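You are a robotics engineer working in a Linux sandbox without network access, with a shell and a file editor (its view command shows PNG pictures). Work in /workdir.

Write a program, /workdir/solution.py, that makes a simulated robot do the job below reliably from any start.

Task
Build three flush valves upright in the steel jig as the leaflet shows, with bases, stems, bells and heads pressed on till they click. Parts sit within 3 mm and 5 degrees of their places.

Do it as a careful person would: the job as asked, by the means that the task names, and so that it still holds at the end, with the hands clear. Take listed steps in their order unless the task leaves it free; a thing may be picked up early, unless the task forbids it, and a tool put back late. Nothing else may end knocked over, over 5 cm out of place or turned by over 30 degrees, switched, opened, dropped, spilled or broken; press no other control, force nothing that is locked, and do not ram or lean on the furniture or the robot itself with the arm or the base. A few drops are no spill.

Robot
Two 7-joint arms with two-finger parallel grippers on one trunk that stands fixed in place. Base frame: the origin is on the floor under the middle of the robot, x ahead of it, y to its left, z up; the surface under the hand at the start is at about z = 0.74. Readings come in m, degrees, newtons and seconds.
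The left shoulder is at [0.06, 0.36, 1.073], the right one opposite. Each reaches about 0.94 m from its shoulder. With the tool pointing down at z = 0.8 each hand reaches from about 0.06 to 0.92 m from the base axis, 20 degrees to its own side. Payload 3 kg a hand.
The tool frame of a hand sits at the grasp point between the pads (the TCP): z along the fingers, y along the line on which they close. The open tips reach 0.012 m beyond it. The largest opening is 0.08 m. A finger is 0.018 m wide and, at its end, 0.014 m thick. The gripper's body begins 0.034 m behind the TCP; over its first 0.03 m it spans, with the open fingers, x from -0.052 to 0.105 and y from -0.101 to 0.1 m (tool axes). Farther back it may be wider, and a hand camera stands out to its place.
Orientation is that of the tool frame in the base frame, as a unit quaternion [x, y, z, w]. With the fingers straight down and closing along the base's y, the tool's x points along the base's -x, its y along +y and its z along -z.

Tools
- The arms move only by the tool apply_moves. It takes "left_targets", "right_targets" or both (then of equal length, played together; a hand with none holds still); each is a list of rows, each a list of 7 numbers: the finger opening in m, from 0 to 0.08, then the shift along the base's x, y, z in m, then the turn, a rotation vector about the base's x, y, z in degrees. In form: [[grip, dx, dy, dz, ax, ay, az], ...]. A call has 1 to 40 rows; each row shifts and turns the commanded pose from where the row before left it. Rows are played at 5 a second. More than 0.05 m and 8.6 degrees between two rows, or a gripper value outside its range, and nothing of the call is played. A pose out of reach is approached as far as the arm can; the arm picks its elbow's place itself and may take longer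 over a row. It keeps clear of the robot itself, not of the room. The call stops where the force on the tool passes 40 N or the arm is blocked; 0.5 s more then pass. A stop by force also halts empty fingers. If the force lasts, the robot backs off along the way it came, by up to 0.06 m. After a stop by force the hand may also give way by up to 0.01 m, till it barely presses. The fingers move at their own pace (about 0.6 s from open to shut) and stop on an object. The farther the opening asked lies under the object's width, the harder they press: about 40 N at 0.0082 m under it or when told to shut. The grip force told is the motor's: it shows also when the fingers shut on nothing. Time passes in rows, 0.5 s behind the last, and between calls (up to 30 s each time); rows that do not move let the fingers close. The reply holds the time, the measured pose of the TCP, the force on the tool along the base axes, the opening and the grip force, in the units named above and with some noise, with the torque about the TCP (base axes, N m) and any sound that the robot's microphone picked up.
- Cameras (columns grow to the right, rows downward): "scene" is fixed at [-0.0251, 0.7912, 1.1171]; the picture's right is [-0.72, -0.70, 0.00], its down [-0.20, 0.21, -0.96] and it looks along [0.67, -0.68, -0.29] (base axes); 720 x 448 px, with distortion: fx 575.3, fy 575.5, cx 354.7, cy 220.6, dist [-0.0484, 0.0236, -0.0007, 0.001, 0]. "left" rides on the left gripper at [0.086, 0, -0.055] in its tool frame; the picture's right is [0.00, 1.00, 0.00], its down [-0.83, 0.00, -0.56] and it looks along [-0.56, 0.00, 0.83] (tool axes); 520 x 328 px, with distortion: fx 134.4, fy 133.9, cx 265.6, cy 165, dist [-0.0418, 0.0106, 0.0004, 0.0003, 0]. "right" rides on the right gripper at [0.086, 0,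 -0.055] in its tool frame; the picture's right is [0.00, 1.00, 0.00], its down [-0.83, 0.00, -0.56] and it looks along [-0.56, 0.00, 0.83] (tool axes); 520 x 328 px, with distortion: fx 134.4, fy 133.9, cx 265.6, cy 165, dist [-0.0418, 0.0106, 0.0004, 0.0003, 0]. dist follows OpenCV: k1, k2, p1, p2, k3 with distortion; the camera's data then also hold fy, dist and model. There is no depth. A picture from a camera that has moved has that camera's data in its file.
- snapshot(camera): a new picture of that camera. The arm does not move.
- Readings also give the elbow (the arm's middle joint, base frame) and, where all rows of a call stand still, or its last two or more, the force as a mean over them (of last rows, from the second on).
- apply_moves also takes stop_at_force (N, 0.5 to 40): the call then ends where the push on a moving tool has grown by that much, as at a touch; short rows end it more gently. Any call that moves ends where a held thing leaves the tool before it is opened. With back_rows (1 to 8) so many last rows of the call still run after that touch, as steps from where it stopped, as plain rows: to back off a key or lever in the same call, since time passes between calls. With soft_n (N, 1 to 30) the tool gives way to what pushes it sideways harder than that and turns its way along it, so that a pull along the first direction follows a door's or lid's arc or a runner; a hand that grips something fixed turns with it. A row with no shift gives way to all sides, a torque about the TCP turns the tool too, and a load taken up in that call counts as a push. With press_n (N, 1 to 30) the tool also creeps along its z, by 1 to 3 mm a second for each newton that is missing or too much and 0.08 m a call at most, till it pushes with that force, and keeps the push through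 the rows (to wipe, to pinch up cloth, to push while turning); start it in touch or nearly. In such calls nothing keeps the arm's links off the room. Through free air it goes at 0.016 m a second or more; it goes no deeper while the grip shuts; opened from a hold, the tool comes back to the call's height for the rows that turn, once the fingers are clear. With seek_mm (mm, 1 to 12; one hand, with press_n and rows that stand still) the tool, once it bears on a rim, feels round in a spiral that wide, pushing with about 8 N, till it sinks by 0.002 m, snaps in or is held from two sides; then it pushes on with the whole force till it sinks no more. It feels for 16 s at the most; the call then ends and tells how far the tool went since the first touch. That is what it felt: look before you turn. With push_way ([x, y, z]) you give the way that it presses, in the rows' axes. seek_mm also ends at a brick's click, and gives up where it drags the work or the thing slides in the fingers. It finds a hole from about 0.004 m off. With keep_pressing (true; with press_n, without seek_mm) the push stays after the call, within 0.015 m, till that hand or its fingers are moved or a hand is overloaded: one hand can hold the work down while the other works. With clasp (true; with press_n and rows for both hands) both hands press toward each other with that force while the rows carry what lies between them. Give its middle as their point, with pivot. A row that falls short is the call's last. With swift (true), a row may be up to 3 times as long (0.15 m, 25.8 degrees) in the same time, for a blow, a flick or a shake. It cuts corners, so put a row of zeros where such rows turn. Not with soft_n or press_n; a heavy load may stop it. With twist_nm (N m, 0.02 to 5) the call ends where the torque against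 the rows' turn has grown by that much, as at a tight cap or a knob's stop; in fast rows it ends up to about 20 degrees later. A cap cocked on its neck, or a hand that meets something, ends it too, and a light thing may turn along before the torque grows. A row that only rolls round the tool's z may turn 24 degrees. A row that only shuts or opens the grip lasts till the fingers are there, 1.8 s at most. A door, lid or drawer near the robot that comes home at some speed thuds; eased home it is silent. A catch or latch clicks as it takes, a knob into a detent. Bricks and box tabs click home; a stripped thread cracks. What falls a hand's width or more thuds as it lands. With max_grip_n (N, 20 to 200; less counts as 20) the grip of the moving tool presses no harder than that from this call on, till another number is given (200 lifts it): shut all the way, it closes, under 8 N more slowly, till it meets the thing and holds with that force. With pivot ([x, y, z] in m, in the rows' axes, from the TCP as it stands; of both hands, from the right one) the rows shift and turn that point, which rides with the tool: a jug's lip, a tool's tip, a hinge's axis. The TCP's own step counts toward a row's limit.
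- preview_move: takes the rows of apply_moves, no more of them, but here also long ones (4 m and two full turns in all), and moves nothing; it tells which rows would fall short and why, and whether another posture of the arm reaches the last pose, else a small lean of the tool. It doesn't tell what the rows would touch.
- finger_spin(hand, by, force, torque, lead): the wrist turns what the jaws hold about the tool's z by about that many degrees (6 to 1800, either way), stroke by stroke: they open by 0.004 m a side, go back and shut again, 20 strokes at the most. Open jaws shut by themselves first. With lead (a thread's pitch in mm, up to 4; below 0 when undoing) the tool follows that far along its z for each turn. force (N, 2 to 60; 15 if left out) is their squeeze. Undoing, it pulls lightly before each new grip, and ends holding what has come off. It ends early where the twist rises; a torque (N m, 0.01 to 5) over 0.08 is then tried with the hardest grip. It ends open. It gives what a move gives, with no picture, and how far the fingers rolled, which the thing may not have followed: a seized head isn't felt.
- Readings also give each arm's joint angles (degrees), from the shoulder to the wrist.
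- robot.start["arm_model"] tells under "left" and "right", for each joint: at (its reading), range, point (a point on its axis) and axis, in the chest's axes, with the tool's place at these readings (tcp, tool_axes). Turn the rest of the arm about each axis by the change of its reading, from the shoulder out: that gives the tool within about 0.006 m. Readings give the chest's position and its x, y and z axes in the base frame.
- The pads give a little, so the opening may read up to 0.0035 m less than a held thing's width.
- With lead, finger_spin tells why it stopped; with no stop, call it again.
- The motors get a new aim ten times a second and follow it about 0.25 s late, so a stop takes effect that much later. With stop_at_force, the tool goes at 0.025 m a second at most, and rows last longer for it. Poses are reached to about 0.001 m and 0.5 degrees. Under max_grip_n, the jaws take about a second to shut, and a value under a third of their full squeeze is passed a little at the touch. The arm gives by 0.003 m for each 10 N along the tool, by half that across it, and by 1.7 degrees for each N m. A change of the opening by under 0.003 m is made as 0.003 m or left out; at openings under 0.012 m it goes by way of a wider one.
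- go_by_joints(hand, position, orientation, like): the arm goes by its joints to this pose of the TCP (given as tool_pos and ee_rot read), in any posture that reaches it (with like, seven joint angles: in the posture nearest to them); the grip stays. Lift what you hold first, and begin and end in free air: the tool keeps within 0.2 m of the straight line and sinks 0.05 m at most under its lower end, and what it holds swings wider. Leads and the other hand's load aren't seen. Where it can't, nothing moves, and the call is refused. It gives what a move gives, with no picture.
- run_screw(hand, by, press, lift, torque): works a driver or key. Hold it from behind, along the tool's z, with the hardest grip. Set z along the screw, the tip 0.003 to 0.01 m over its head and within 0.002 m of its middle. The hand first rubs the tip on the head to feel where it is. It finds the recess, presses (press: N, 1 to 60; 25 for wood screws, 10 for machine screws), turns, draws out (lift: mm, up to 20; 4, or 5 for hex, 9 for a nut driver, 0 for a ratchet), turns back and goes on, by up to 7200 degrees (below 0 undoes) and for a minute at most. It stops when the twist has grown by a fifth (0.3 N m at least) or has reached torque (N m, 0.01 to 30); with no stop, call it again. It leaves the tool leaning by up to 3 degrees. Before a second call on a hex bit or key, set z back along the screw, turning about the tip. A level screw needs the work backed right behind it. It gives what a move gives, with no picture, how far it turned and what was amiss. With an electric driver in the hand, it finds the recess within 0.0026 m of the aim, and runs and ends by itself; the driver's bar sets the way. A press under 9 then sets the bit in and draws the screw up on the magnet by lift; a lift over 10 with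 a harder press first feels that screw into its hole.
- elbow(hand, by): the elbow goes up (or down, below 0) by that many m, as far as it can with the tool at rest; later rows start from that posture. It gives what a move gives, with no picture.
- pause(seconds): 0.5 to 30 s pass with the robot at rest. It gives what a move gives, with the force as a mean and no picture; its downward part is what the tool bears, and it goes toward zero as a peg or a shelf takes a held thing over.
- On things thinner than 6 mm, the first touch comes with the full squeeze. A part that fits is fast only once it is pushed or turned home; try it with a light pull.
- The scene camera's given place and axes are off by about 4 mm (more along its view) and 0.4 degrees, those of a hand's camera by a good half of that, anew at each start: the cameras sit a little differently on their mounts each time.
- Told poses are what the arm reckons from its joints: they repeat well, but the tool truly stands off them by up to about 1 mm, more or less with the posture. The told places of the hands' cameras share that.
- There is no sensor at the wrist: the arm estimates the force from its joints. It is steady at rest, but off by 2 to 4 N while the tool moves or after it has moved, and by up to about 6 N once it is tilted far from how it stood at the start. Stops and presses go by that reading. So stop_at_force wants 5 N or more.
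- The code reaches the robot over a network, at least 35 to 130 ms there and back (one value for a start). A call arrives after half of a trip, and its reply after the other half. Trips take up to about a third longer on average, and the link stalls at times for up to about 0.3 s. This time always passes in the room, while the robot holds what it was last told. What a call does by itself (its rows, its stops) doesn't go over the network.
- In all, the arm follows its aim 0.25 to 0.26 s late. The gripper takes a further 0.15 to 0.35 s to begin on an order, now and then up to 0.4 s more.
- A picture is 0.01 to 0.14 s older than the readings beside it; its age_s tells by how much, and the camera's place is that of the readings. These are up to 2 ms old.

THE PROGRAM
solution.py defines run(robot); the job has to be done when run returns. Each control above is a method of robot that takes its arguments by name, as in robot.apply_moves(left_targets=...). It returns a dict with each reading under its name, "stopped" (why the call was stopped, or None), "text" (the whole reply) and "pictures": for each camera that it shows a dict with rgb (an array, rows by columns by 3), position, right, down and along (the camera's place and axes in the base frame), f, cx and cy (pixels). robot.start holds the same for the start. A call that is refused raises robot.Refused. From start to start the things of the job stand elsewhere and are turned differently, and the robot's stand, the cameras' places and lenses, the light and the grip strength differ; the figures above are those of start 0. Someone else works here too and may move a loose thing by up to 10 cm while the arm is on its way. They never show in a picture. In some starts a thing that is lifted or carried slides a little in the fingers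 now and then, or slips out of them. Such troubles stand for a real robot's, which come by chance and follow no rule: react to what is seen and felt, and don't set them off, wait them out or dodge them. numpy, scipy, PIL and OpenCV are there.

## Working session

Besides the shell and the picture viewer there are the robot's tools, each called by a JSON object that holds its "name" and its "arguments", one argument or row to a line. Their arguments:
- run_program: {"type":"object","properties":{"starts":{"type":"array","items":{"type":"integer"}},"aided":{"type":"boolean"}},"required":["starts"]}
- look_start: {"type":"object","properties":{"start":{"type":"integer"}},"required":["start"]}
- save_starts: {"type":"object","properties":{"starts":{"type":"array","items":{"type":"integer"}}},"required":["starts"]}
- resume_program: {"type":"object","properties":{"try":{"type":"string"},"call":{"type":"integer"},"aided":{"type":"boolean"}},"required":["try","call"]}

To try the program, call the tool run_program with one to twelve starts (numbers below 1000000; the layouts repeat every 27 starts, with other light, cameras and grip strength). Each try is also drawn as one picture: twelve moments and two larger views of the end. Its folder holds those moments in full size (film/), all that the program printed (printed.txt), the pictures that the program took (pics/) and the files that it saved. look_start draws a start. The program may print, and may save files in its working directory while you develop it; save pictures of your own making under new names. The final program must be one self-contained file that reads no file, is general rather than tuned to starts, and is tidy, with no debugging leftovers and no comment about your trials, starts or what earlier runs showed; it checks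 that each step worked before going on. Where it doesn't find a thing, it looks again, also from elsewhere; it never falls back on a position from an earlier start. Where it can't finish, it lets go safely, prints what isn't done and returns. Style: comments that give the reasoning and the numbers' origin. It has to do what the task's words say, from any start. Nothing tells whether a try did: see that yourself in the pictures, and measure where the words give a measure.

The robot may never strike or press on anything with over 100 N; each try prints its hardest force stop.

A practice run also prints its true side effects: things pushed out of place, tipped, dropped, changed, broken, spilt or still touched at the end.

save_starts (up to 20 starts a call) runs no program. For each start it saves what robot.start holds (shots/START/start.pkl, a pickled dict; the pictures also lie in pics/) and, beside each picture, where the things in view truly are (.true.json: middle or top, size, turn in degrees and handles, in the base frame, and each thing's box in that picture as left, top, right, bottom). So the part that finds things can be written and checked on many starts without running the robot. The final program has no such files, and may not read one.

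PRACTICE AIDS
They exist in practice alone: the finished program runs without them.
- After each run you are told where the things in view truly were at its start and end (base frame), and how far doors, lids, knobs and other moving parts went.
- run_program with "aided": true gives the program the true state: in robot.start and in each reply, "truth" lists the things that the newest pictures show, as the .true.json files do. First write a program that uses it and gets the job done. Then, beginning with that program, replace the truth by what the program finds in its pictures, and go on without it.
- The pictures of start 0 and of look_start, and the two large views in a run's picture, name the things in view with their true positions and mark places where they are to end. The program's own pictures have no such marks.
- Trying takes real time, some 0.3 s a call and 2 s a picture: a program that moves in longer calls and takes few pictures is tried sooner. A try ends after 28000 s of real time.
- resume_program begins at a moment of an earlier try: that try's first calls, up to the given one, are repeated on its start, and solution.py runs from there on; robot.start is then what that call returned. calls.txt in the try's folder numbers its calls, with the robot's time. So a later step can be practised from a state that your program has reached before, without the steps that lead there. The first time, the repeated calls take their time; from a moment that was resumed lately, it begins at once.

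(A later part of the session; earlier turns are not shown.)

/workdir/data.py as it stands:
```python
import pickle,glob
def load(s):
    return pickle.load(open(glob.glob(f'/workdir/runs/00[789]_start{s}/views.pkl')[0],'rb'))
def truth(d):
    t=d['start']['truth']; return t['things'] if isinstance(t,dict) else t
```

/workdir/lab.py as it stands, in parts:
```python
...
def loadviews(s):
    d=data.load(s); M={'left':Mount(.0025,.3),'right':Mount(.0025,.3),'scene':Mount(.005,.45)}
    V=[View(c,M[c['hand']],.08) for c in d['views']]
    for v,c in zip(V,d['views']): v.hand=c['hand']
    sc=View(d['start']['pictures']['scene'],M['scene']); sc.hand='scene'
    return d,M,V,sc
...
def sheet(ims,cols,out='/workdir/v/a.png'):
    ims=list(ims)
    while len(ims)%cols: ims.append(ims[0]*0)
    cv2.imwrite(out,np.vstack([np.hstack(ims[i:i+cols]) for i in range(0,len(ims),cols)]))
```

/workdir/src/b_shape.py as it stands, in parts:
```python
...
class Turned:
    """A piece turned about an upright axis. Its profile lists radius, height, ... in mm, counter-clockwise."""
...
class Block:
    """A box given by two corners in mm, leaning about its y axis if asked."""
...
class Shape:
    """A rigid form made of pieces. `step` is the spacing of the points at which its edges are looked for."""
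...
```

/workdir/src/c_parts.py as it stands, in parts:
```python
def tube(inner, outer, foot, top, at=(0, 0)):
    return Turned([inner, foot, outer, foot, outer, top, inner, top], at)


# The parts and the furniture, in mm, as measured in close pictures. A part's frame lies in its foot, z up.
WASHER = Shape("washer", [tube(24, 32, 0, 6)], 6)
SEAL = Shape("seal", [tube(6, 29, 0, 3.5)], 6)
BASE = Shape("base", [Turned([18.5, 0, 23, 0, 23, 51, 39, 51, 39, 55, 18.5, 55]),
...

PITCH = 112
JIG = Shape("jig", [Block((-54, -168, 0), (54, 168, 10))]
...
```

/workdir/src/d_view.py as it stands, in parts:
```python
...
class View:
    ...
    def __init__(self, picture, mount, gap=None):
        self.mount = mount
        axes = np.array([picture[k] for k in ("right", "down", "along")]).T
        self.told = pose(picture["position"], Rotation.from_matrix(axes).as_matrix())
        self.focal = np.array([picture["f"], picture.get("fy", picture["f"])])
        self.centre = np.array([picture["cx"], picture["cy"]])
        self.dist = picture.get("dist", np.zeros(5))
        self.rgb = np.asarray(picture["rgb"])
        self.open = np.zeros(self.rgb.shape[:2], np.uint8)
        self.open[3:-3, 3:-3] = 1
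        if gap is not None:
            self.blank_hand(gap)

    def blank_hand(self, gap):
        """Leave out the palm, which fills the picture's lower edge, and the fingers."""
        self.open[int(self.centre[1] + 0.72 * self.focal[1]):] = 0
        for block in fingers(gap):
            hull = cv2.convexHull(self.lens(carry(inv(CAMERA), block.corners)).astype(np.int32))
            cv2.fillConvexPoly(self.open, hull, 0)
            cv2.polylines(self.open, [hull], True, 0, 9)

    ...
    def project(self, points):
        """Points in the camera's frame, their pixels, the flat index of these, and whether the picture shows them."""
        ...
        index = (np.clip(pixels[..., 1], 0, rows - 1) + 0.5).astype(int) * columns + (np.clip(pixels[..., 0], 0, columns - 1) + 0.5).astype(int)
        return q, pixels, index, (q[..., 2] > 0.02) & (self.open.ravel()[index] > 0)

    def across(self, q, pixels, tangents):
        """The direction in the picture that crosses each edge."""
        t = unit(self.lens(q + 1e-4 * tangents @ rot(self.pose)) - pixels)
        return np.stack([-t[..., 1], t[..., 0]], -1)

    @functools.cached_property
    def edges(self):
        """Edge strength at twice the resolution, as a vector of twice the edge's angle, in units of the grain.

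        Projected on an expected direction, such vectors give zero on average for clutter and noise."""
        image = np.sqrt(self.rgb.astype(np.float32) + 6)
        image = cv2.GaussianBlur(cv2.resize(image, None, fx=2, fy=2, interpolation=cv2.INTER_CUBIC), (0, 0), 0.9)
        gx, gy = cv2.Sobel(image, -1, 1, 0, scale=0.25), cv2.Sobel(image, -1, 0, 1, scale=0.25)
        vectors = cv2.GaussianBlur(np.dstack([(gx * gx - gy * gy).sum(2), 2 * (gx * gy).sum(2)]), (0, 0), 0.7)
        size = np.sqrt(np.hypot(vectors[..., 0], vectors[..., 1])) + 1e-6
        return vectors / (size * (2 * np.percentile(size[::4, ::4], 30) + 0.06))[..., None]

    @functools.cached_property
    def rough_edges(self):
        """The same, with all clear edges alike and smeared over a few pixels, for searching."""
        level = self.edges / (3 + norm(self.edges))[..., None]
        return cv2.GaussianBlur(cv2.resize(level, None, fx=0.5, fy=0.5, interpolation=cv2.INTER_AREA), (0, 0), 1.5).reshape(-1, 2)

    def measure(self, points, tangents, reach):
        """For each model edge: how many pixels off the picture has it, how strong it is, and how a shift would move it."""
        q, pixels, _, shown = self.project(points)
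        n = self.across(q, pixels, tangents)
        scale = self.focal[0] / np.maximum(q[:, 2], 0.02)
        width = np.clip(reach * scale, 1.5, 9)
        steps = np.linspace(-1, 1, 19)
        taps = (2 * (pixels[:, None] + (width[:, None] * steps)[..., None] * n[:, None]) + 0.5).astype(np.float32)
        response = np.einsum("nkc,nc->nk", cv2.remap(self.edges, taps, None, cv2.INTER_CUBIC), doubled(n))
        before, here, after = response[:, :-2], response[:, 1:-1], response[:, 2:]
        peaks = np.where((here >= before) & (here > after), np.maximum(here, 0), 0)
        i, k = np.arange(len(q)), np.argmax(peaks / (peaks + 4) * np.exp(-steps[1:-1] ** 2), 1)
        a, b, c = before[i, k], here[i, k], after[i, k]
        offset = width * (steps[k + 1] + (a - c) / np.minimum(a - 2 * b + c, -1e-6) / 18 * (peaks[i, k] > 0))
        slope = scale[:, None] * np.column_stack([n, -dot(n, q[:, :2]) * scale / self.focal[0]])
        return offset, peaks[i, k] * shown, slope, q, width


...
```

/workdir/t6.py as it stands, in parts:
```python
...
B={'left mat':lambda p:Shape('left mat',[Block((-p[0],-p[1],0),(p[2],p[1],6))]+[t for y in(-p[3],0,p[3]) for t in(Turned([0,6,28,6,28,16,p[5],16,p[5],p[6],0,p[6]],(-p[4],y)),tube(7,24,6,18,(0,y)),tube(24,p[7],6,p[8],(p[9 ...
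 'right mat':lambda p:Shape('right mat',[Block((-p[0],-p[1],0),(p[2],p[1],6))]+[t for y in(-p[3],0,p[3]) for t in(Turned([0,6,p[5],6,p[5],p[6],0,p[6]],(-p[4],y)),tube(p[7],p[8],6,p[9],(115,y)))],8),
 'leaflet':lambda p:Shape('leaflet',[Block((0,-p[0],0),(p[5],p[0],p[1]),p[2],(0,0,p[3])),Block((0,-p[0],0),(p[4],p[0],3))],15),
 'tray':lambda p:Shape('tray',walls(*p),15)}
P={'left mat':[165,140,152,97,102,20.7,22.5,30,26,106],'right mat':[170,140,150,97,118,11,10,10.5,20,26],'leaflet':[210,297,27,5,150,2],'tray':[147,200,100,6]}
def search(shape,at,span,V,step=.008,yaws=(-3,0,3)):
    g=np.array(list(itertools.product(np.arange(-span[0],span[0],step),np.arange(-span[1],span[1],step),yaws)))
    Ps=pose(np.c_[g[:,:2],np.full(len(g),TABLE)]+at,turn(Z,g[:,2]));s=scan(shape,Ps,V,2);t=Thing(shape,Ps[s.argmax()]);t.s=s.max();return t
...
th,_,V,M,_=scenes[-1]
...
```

```bash
cd /workdir && cat lab.py refine.py t6.py
```

```text
import glob,time,pickle,sys
for f in sorted(glob.glob('/workdir/src/*.py')): exec(compile(open(f).read(),f,'exec'))
import data
np.set_printoptions(precision=4,suppress=True,linewidth=200)
def loadviews(s):
    d=data.load(s); M={'left':Mount(.0025,.3),'right':Mount(.0025,.3),'scene':Mount(.005,.45)}
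    V=[View(c,M[c['hand']],.08) for c in d['views']]
    for v,c in zip(V,d['views']): v.hand=c['hand']
    sc=View(d['start']['pictures']['scene'],M['scene']); sc.hand='scene'
    return d,M,V,sc
def draw(view,things,k=2,crop=None,others=None):
    im=cv2.resize(view.rgb[:,:,::-1],None,fx=k,fy=k,interpolation=cv2.INTER_CUBIC)
    for t in things:
        for v,p,tg in visible_edges(t,[view],things if others is None else others):
            P=carry(t.pose,p);o,s,*_=view.measure(P,tg@rot(t.pose).T,2*MM)
            for u,oo,ss in zip(view.project(P)[1],o,s):
                c=(0,255,0) if abs(oo)<.7 and ss>1.2 else (0,0,255)
                cv2.circle(im,tuple(np.round(((u+.5)*k-.5)*16).astype(int)),int(8*k/2),c,-1,cv2.LINE_AA,4)
    if crop is not None:
        u=(view.project(crop[0][None])[1][0]*k).astype(int);w=crop[1]
        im=cv2.copyMakeBorder(im,w,w,w,w,cv2.BORDER_CONSTANT);u=np.clip(u,0,[im.shape[1]-2*w,im.shape[0]-2*w]);im=im[u[1]:u[1]+2*w,u[0]:u[0]+2*w]
    return im
def sheet(ims,cols,out='/workdir/v/a.png'):
    ims=list(ims)
    while len(ims)%cols: ims.append(ims[0]*0)
    cv2.imwrite(out,np.vstack([np.hstack(ims[i:i+cols]) for i in range(0,len(ims),cols)]))
from lab import *
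def vis_idx(thing,views,others):
    eyes=np.array([v.eye for v in views]); P,T,N,F=thing.shape.outline(thing.local(eyes),[v.focal[0] for v in views])
    for v,p,f in zip(views,P,F): f&=v.project(carry(thing.pose,p))[3]
    w=np.nonzero(F); st=carry(thing.pose,P[w]+1.2*MM*N[w]); seen=np.ones(len(st),bool)
    for o in [thing]+[o for o in others if o is not thing]: seen[seen]=~o.hides(st[seen],eyes[w[0][seen]])
    F[w]=seen; return eyes,P,T,F
def refine(builders,params,scenes,reaches=(3,2,2),sig=2.,verbose=True):
    """scenes: list of (things, doubts, views, mounts, others); builders: name->fn(list); params: name->list"""
    names=list(builders); off=np.cumsum([0]+[len(params[n]) for n in names]); NP=off[-1]
    for it,reach in enumerate(reaches):
        S={n:builders[n](list(params[n])) for n in names}
        D={n:[builders[n]([x+(1e-4 if i==k else 0) for i,x in enumerate(params[n])]) for k in range(len(params[n]))] for n in names}
        Hp=np.eye(NP)/sig**2; bp=np.zeros(NP); back=[]; sup={n:[] for n in names}
        for things,doubts,views,mounts,others in scenes:
            for t in things+list(others):
                if t.shape.name in S: t.shape=S[t.shape.name]
            n=6*(len(things)+len(mounts)); slot={id(x):slice(6*i,6*i+6) for i,x in enumerate([*things,*mounts])}
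            st=np.concatenate([d*[1,1,1,1,1,1e-3 if t.shape.round else 1] for t,d in zip(things,doubts)]+[m.doubt for m in mounts])**-2.
            H=np.zeros((n+NP,n+NP));b=np.zeros(n+NP);H[:n,:n]=np.diag(st);b[:n]=-st*np.concatenate([np.zeros(6)]*len(things)+[m.error for m in mounts])
            for t in things:
                vs=[v for v in views if norm(v.eye-t.middle)<.45+t.shape.radius or v.hand=='scene']
                if not vs: continue
                eyes,P,T,F=vis_idx(t,vs,things+list(others)); nm=t.shape.name
                dP=[(s.outline(t.local(eyes),134)[0]-P)/1e-4 for s in D.get(nm,[])]
                for i,v in enumerate(vs):
                    f=F[i]
                    if f.sum()<5: continue
                    o,s,sl,q,w=v.measure(carry(t.pose,P[i][f]),T[i][f]@rot(t.pose).T,reach*MM)
                    J=np.zeros((len(q),n+NP));g=sl@rot(v.pose).T@rot(t.pose)
                    J[:,slot[id(t)]]=np.hstack([g,np.cross(P[i][f]-t.shape.middle,g)])
                    if id(v.mount) in slot: J[:,slot[id(v.mount)]]=-np.hstack([sl,np.cross(q,sl)])
                    if nm in S:
                        k=names.index(nm)
                        for j,dp in enumerate(dP): J[:,n+off[k]+j]=dot(g,dp[i][f])
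                        sup[nm].append(s**2/(s**2+1.5)*np.exp(-.5*o**2/(.4+(.6*MM*norm(sl))**2)))
                    wt=s**2/(s**2+4)/(1+(o/(.35*w))**2)**2/(4*(.25+(.3*MM*norm(sl))**2))
                    H+=J.T@(J*wt[:,None]);b+=J.T@(wt*o)
            A=np.linalg.solve(H[:n,:n],np.c_[H[:n,n:],b[:n]])
            Hp+=H[n:,n:]-H[n:,:n]@A[:,:-1];bp+=b[n:]-H[n:,:n]@A[:,-1];back.append((A,slot))
        dp=np.linalg.solve(Hp,bp)*1.3; sd=np.sqrt(np.diag(np.linalg.inv(Hp)))
        for (things,_,_,mounts,_),(A,slot) in zip(scenes,back):
            x=A[:,-1]*1.3-A[:,:-1]@dp
            for t in things: t.pose=t.pose@pose(t.shape.middle)@twist(x[slot[id(t)]])@pose(-t.shape.middle)
            for m in mounts: m.error=m.error+x[slot[id(m)]]
        for k,nm in enumerate(names):
            params[nm]=[float(a+c) for a,c in zip(params[nm],dp[off[k]:off[k+1]])]
            if verbose and (it%4==3 or it==len(reaches)-1): print(nm,'%.3f'%np.concatenate(sup[nm]).mean(),' '.join('%.1f%s'%(a,'?' if s>.4 else '') for a,s in zip(params[nm],sd[off[k]:off[k+1]])),flush=True)
    return params
from refine import *
ROW=(-97,0,97)
def walls(a,b,h,t): return [Block((-a,-b,0),(a,-b+t,h)),Block((-a,b-t,0),(a,b,h)),Block((-a,-b+t,0),(-a+t,b-t,h)),Block((a-t,-b+t,0),(a,b-t,h))]
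B={'left mat':lambda p:Shape('left mat',[Block((-p[0],-p[1],0),(p[2],p[1],6))]+[t for y in(-p[3],0,p[3]) for t in(Turned([0,6,28,6,28,16,p[5],16,p[5],p[6],0,p[6]],(-p[4],y)),tube(7,24,6,18,(0,y)),tube(24,p[7],6,p[8],(p[9],y)))],12),
 'right mat':lambda p:Shape('right mat',[Block((-p[0],-p[1],0),(p[2],p[1],6))]+[t for y in(-p[3],0,p[3]) for t in(Turned([0,6,p[5],6,p[5],p[6],0,p[6]],(-p[4],y)),tube(p[7],p[8],6,p[9],(115,y)))],8),
 'leaflet':lambda p:Shape('leaflet',[Block((0,-p[0],0),(p[5],p[0],p[1]),p[2],(0,0,p[3])),Block((0,-p[0],0),(p[4],p[0],3))],15),
 'tray':lambda p:Shape('tray',walls(*p),15)}
P={'left mat':[165,140,152,97,102,20.7,22.5,30,26,106],'right mat':[170,140,150,97,118,11,10,10.5,20,26],'leaflet':[210,297,27,5,150,2],'tray':[147,200,100,6]}
def search(shape,at,span,V,step=.008,yaws=(-3,0,3)):
    g=np.array(list(itertools.product(np.arange(-span[0],span[0],step),np.arange(-span[1],span[1],step),yaws)))
    Ps=pose(np.c_[g[:,:2],np.full(len(g),TABLE)]+at,turn(Z,g[:,2]));s=scan(shape,Ps,V,2);t=Thing(shape,Ps[s.argmax()]);t.s=s.max();return t
JIG=Shape('jig',[Block((-55,-160,2),(55,160,12))]+[Turned([24.5,12,36.6,12,36.6,61,33.6,61,33.6,58,24.5,58],(0,y)) for y in(-110,0,110)],9)
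scenes=[]
for s in (0,4,9,20):
    d,M,V,sc=loadviews(s); J=d['J']; 
    jig=search(JIG,J,(.03,.03),[V[3],V[14],V[25],V[26]]);fit([jig],V[14:21]+V[25:],doubt=STANDING,mounts=[M['left'],M['right']],reaches=(8,4,3,2));J=pos(jig.pose)*[1,1,0]
    V=V[:16]+V[21:27]
    th=[search(B['left mat'](P['left mat']),J+[-.021,.32,0],(.03,.03),V[16:20],yaws=(-6,-3,0,3,6)),search(B['right mat'](P['right mat']),J+[-.015,-.32,0],(.03,.03),[V[i] for i in(1,4,11,12)]),
        search(B['leaflet'](P['leaflet']),J+[.165,0,0],(.04,.04),[V[i] for i in(3,7,10,13,18,20)])]
    best=max(((search(B['tray']([147,200,h,6]),J+[.21,-.73,0],(.07,.05),[V[i] for i in(5,6,8,9,10,11)],.01,(0,)),h) for h in range(40,131,10)),key=lambda x:x[0].s);print(s,best[1],best[0].s)
    if s==0: P['tray'][2]=best[1]
    th.append(best[0])
    for t in th: fit([t],V,doubt=STANDING)
    scenes.append((th,[STANDING]*4,V,[],[jig]))
refine(B,P,scenes,[10]*4+[6]*4+[3]*4,sig=6)
for th,_,V,M,(jig,) in scenes: print([np.round(np.r_[(pos(t.pose)-pos(jig.pose))[:2]*1e3,np.degrees(rotvec(rot(t.pose))[2])],1) for t in th])
th,_,V,M,_=scenes[-1]
sheet([draw(V[i],th,1.5)[:400] for i in (4,6,10,8,18,20)],2)
```

```bash
cd /workdir && cat data.py dev.py && cat > t7.py <<'E'
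from lab import *
d,M,V,sc=loadviews(20)
sheet([V[i].rgb[:,:,::-1] for i in (0,1,4,5,6,8,9,10,11,12,13,7)],3)
print(d['views'][0].keys()); print(d['views'][4]['truth'][:3])
E
python t7.py
```

```text
import pickle,glob
def load(s):
    return pickle.load(open(glob.glob(f'/workdir/runs/00[789]_start{s}/views.pkl')[0],'rb'))
def truth(d):
    t=d['start']['truth']; return t['things'] if isinstance(t,dict) else t
import numpy as np, time
from scipy.spatial.transform import Rotation as Rot
DOWN=np.array([[-1.,0,0],[0,1,0],[0,0,-1]])
def Rz(a): return Rot.from_euler('z',a,degrees=True).as_matrix()
def Ry(a): return Rot.from_euler('y',a,degrees=True).as_matrix()
def Rx(a): return Rot.from_euler('x',a,degrees=True).as_matrix()
class Dev:
    def __init__(s,robot):
        s.r=robot; s.verbose=True; s.last=robot.start; s.grip={'left':s.last['left_finger_gap'],'right':s.last['right_finger_gap']}
        for h in s.grip: s.grip[h]=min(.08,s.grip[h])
    def pose(s,h): return np.array(s.last[h+'_tool_pos']),Rot.from_quat(s.last[h+'_ee_rot']).as_matrix()
    def rows(s,h,p,R,grip=None,step=.04,astep=8):
        p0,R0=s.pose(h)
        if R is None:R=R0
        if grip is not None: s.grip[h]=grip
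        d=np.array(p)-p0; rv=Rot.from_matrix(R@R0.T).as_rotvec(degrees=True)
        n=int(max(1,np.ceil(np.linalg.norm(d)/step),np.ceil(np.linalg.norm(rv)/astep)))
        return [[s.grip[h],*(d/n),*(rv/n)]]*n
    def show(s,h,tag=''):
        l=s.last
        if s.verbose: print(tag,'t',l['clock'],l[h+'_tool_pos'],np.round(Rot.from_matrix(s.pose(h)[1]@DOWN.T).as_rotvec(degrees=True),1),'F',l[h+'_wrist_force'],'M',l[h+'_moment'],'gap',l[h+'_finger_gap'],l[h+'_finger_force'],'q',l[h+'_joint angles'],[x[:90] for x in l['text'].split('\n') if not x.startswith(('left_','right_','clock','chest','left joints','right joints'))])
    def go(s,h,p,R=None,grip=None,step=.04,astep=8,tag='',**kw):
        rows=[list(map(float,r)) for r in s.rows(h,p,R,grip,step,astep)]
        s.last=s.r.apply_moves(**{h+'_targets':rows},**kw); s.show(h,tag); return s.last
    def by(s,h,d,**kw): return s.go(h,s.pose(h)[0]+np.array(d),None,**kw)
    def snap(s,c):
        r=s.r.snapshot(camera=c); return r['pictures'][c]
    def hold(s,h,grip=None,n=1,tag='',**kw):
        if grip is not None: s.grip[h]=grip
        s.last=s.r.apply_moves(**{h+'_targets':[[s.grip[h],0,0,0,0,0,0]]*n},**kw); s.show(h,tag); return s.last
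    def truth(s,name,cam='scene',near=None):
        r=s.r.snapshot(camera=cam)
        t=r.get('truth')
        if isinstance(t,dict): t=t['things']
        print('   TRUTH',name,[(x['centre'],x['yaw'],x['tilt']) for x in t if name in x['name'] and (near is None or np.hypot(*(np.array(x['centre'])-near)[:2])<.06)])
        return [x for x in t if name in x['name']]
exec(open('/workdir/src/a_base.py').read()); exec(open('/workdir/src/k_chain.py').read())
def postures(ch,T,n=60,seed=0):
    rng=np.random.default_rng(seed)
    q0=np.radians(rng.uniform([-60,-20,-60,60,-150,10,-180],[60,70,60,140,150,150,100],(n,7)))
    q,ok=ch.solve(np.broadcast_to(T,(n,4,4)),q0,40,.5); q=q[ok]
    return q[np.argsort(-ch.margin(q))]
dict_keys(['position', 'right', 'down', 'along', 'f', 'cx', 'cy', 'fy', 'dist', 'model', 'age_s', 'rgb', 'hand', 'tool', 'q', 'truth'])
[{'name': 'outlet washer', 'centre': [0.467, 0.277, 0.759], 'size': [0.064, 0.064, 0.006], 'yaw': -90.0, 'tilt': 0, 'foot_top_z': [0.756, 0.762]}, {'name': 'disc seal', 'centre': [0.569, 0.277, 0.76], 'size': [0.058, 0.058, 0.004], 'yaw': -90.0, 'tilt': 0, 'foot_top_z': [0.758, 0.761]}, {'name': 'outlet washer', 'centre': [0.467, 0.18, 0.759], 'size': [0.064, 0.064, 0.006], 'yaw': -90.0, 'tilt': 0, 'foot_top_z': [0.756, 0.762]}]
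```

View /workdir/v/a.png

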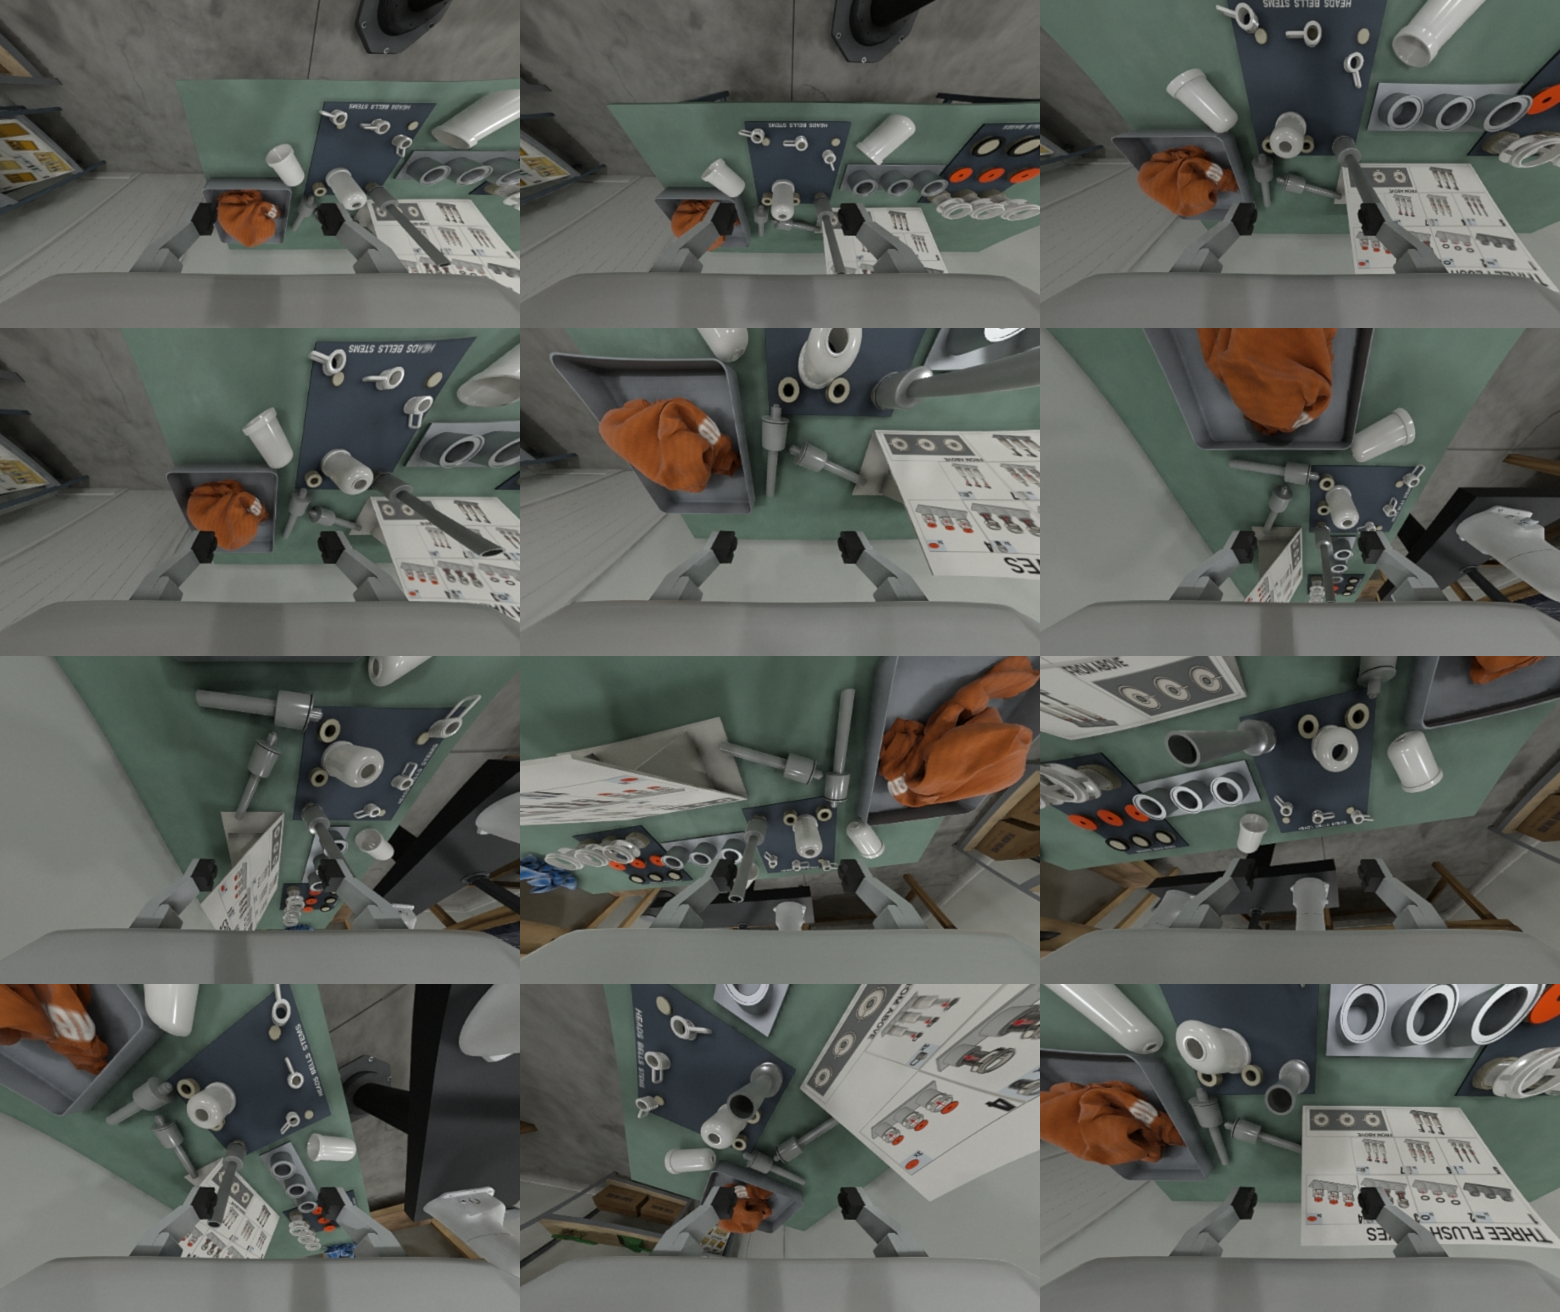

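View /workdir/start0/pics/000_scene.png

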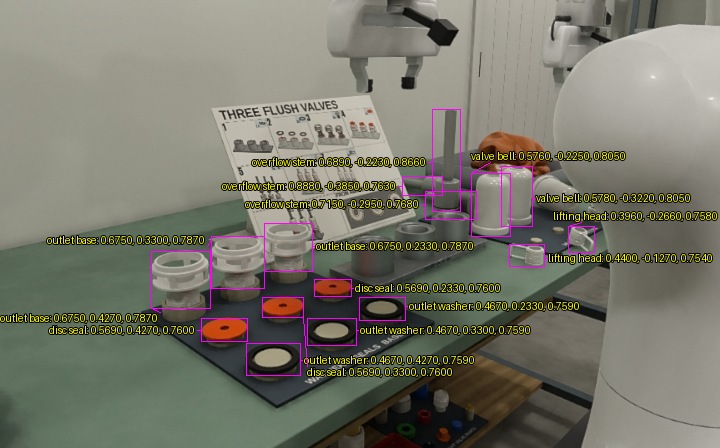

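```bash
cd /workdir && cat > t7.py <<'E'
from lab import *
from scipy.optimize import least_squares
d,M,V,sc=loadviews(20)
def tri(obs):
    f=lambda p:np.concatenate([V[i].project(p[None])[1][0]-u for i,u in obs])
    r=least_squares(f,[d['J'][0],d['J'][1]-.5,.78]); return np.round((r.x-[*d['J'][:2],TABLE])*1e3),np.round(np.abs(r.fun).max(),1)
print(tri([(6,(31,24)),(5,(167,144)),(4,(72,136))]))
print(tri([(6,(216,34)),(5,(277,142)),(4,(208,133)),(0,(291,187))]))
print(tri([(6,(235,185)),(5,(275,221)),(0,(291,242))]))
print(tri([(6,(120,184)),(5,(197,221))]))
# leaflet base card
print(tri([(9,(221,156)),(10,(201,61))]), tri([(9,(283,155)),(10,(226,143))]))
sheet([cv2.resize(V[i].rgb[:,:,::-1],None,fx=1.5,fy=1.5) for i in (10,9)],2)
E
python t7.py
```

```text
(array([  51., -789.,   58.]), np.float64(1.0))
(array([  57., -506.,   26.]), np.float64(14.2))
(array([ 377., -507.,   64.]), np.float64(4.0))
(array([ 336., -791.,  103.]), np.float64(4.9))
(array([ 354., -217.,   12.]), np.float64(1.0)) (array([ 165., -206.,   -2.]), np.float64(0.8))
```

```bash
cd /workdir && python - <<'E'
import re
s=open('t6.py').read()
s=s.replace("'right mat':[170,140,150,97,118,11,10,10.5,20,26],'leaflet':[210,297,27,5,150,2],'tray':[147,200,100,6]","'right mat':[168.5,140,151.4,97.5,110,11,9,11,19,27],'leaflet':[210,301,29.6,4,192,2],'tray':[175,137,58,6]")
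a=s.index("    best=max("); b=s.index("    for t in th: fit")
s=s[:a]+"    th.append(search(B['tray'](P['tray']),J+[.228,-.66,0],(.04,.04),[V[i] for i in(5,6,8,9,10,11)],.008,(-3,0,3)))\n"+s[b:]
s=s.replace("for s in (0,4,9,20)","for s in (0,4,9,13,22,25,20)")
open('t6.py','w').write(s)
E
time python t6.py
```

```text
left mat 0.422 168.2 139.4 149.3 96.9 105.8 23.1 20.3 30.7 25.3 100.5
right mat 0.504 167.5 139.9 152.2 97.6 112.9? 10.3? 5.0? 14.4 17.3 28.4
leaflet 0.604 210.6 301.8 29.5 3.8 192.8 0.8
tray 0.420 169.6 137.9 58.3 1.1
left mat 0.465 170.2 139.4 148.9 96.8 106.6 23.0 20.3 30.4 25.3 99.7
right mat 0.527 167.4 140.0 152.5 97.7 112.9? 10.3? 5.0? 15.0 16.2 29.9
leaflet 0.605 210.6 301.9 29.5 3.7 192.9 0.7
tray 0.436 169.0 137.3 59.7 0.2
left mat 0.473 170.5 139.4 148.8 96.8 107.4 22.9 19.9 30.3 25.2 99.4
right mat 0.534 167.1 140.0 152.7 97.9 112.9? 10.3? 5.0? 15.4 15.6 31.4
leaflet 0.606 210.6 302.1 29.5 3.5 192.9 0.8
tray 0.442 169.0 137.2 59.9 0.1
[array([-16.4, 319.7,   0.3]), array([  -9.8, -332.6,    0.7]), array([162.9,   0.7,   0.2]), array([ 222.7, -659.3,    0.2])]
[array([-15.5, 321.9,   3.3]), array([ -17.9, -320.3,    0. ]), array([167.9,  -8.9,   2.5]), array([ 222.2, -659.8,    0.3])]
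[array([-14.3, 327.1,  -0.9]), array([ -22.4, -324.6,   -0.6]), array([162.2,  13.1,  -0.7]), array([ 221.3, -660.7,    0.1])]
[array([-14.4, 319.7,   0.1]), array([ -18.3, -319.9,   -0.1]), array([166. ,  19.4,  -0.2]), array([ 221.4, -659.9,   -0.1])]
[array([-15.7, 319.7,   0.1]), array([ -18.3, -320.9,    0.1]), array([164. ,   7.4,   2.3]), array([ 222.3, -663.5,    0.3])]
[array([-15.2, 319.8,   0.3]), array([ -17.9, -320.1,    0. ]), array([163.4,   0. ,   0.2]), array([ 222.8, -659. ,    0.1])]
[array([-16.1, 319.2,   0.3]), array([ -17.6, -320.6,    0.1]), array([163.2,   0.3,   0.3]), array([ 223.1, -660.8,    0.2])]
real	0m28.134s
user	0m27.228s
sys	0m1.299s
```

View /workdir/v/a.png

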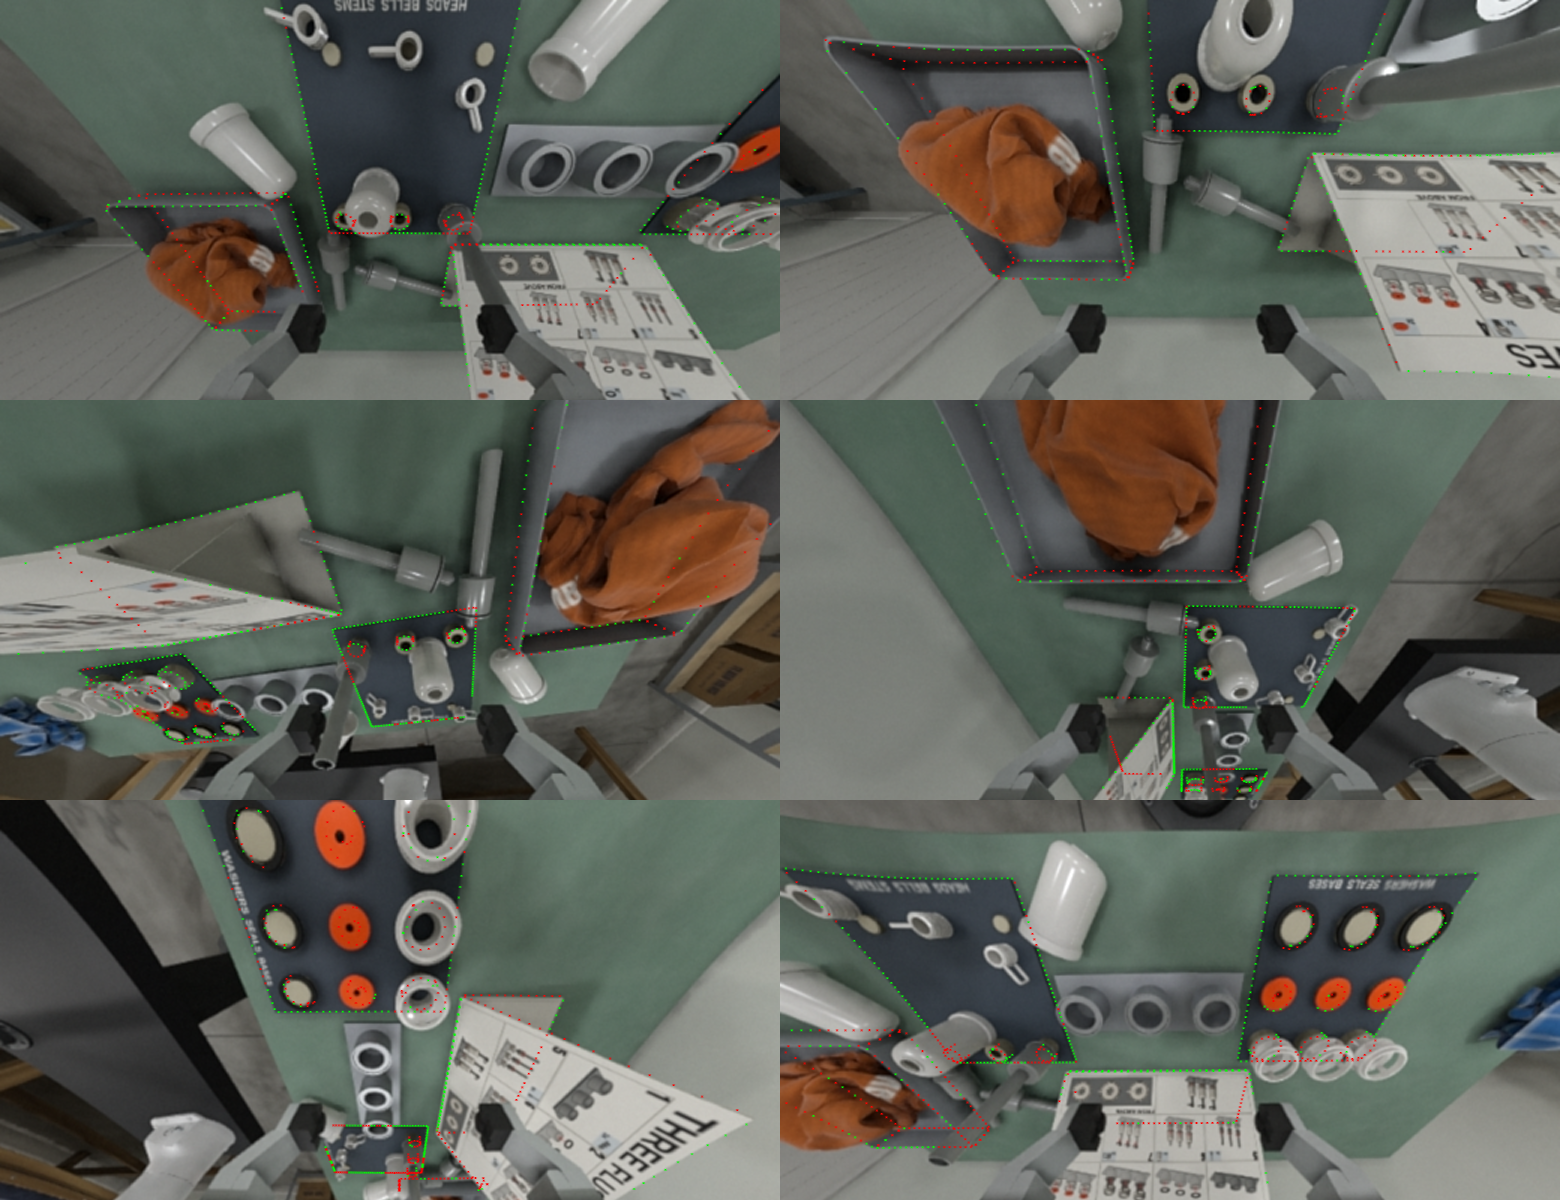

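```bash
cd /workdir && python - <<'E'
s=open('src/c_parts.py').read()
s=s[:s.index('PITCH = 112')]
s=s.replace('WASHER = Shape("washer", [tube(24, 32, 0, 6)], 6)','WASHER = Shape("washer", [tube(23.6, 32, 0, 5.5)], 6)')
s=s.replace('SEAL = Shape("seal", [tube(6, 29, 0, 3.5)], 6)','SEAL = Shape("seal", [Turned([6, 0, 27, 0, 29.3, 3.5, 5.4, 3.5])], 6)')
s+='''SOCKETS, ROWS = (110, 0, -110), (97, 0, -97)
JIG = Shape("jig", [Block((-55, -160, 2), (55, 160, 12))]
            + [Turned([24.5, 12, 36.6, 12, 36.6, 61, 33.6, 61, 33.6, 58, 24.5, 58], (0, y)) for y in SOCKETS], 9)
LEFT_MAT = Shape("left mat", [Block((-170, -140, 0), (149, 140, 6))] + [piece for y in ROWS for piece in (
    Turned([0, 6, 28, 6, 28, 16, 23, 16, 23, 20, 0, 20], (-102, y)), tube(7, 24, 6, 18, (0, y)), tube(24, 30.3, 6, 25, (106, y)))], 12)
RIGHT_MAT = Shape("right mat", [Block((-167, -140, 0), (153, 140, 6))] + [tube(11, 19, 6, 30, (115, y)) for y in ROWS], 10)
LEAFLET = Shape("leaflet", [Block((0, -210, 0), (2, 210, 302), 29.5, (0, 0, 4)), Block((0, -210, 0), (193, 210, 3))], 15)
TRAY = Shape("tray", [Block((-170, -138, 0), (170, -134, 60)), Block((-170, 134, 0), (170, 138, 60)),
                      Block((-170, -134, 0), (-166, 134, 60)), Block((166, -134, 0), (170, 134, 60))], 15)
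'''
open('src/c_parts.py','w').write(s)
s=open('src/d_view.py').read()
s=s.replace('''        if gap is not None:
            self.blank_hand(gap)
''','''        if gap is not None:
            self.blank_hand(gap)
        # This mix of the colours ignores shade, is the same for the green bench and the blue mats, and 0.12 higher for grey.
        self.hue = np.log(cv2.GaussianBlur(self.rgb.astype(np.float32), (0, 0), 0.8) + 4) @ np.float32([0.95, -0.63, -0.32])
        green = (self.rgb[::4, ::4] @ [-1.0, 2.0, -1.0])[self.open[::4, ::4] > 0]
        mount.bench.append(np.median(self.hue[::4, ::4][self.open[::4, ::4] > 0][green >= np.percentile(green, 92)]))
''')
s=s.replace('''    def measure(self, points''','''    @functools.cached_property
    def inland(self):
        """For each pixel, how far it is from the nearest one that shows bare bench or mat."""
        covered = (self.hue > np.median(self.mount.bench) + 0.055) | (self.open == 0)
        return cv2.distanceTransform(cv2.medianBlur(covered.astype(np.uint8), 3), cv2.DIST_L2, 3).ravel()

    def room(self, points):
        """Radius of the largest ball at each point that would cover no bare bench; infinite where the point isn't shown."""
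        q, _, index, shown = self.project(points)
        return np.where(shown, self.inland[index] * q[..., 2] / self.focal[0], np.inf)

    def measure(self, points''')
open('src/d_view.py','w').write(s)
E
cat > t7.py <<'E'
from lab import *
ims=[]
for s,i in ((20,4),(3,7),(13,6),(26,4),(9,11),(22,6),(24,1),(5,21),(10,5)):
    d,M,V,sc=loadviews(s); v=V[i]; print(s,np.round(np.percentile(v.mount.bench,[0,50,100]),3))
    im=v.rgb[:,:,::-1].copy(); im[v.inland.reshape(im.shape[:2])==0]=(90,0,90); ims.append(im)
sheet(ims,3)
E
python t7.py
```

```text
20 [-0.147 -0.135 -0.131]
3 [-0.089 -0.085 -0.072]
13 [-0.196 -0.173 -0.161]
26 [-0.147 -0.134 -0.128]
9 [-0.17  -0.155 -0.149]
22 [-0.119 -0.109 -0.102]
24 [-0.191 -0.176 -0.169]
5 [-0.035 -0.03  -0.024]
10 [-0.132 -0.12  -0.114]
```

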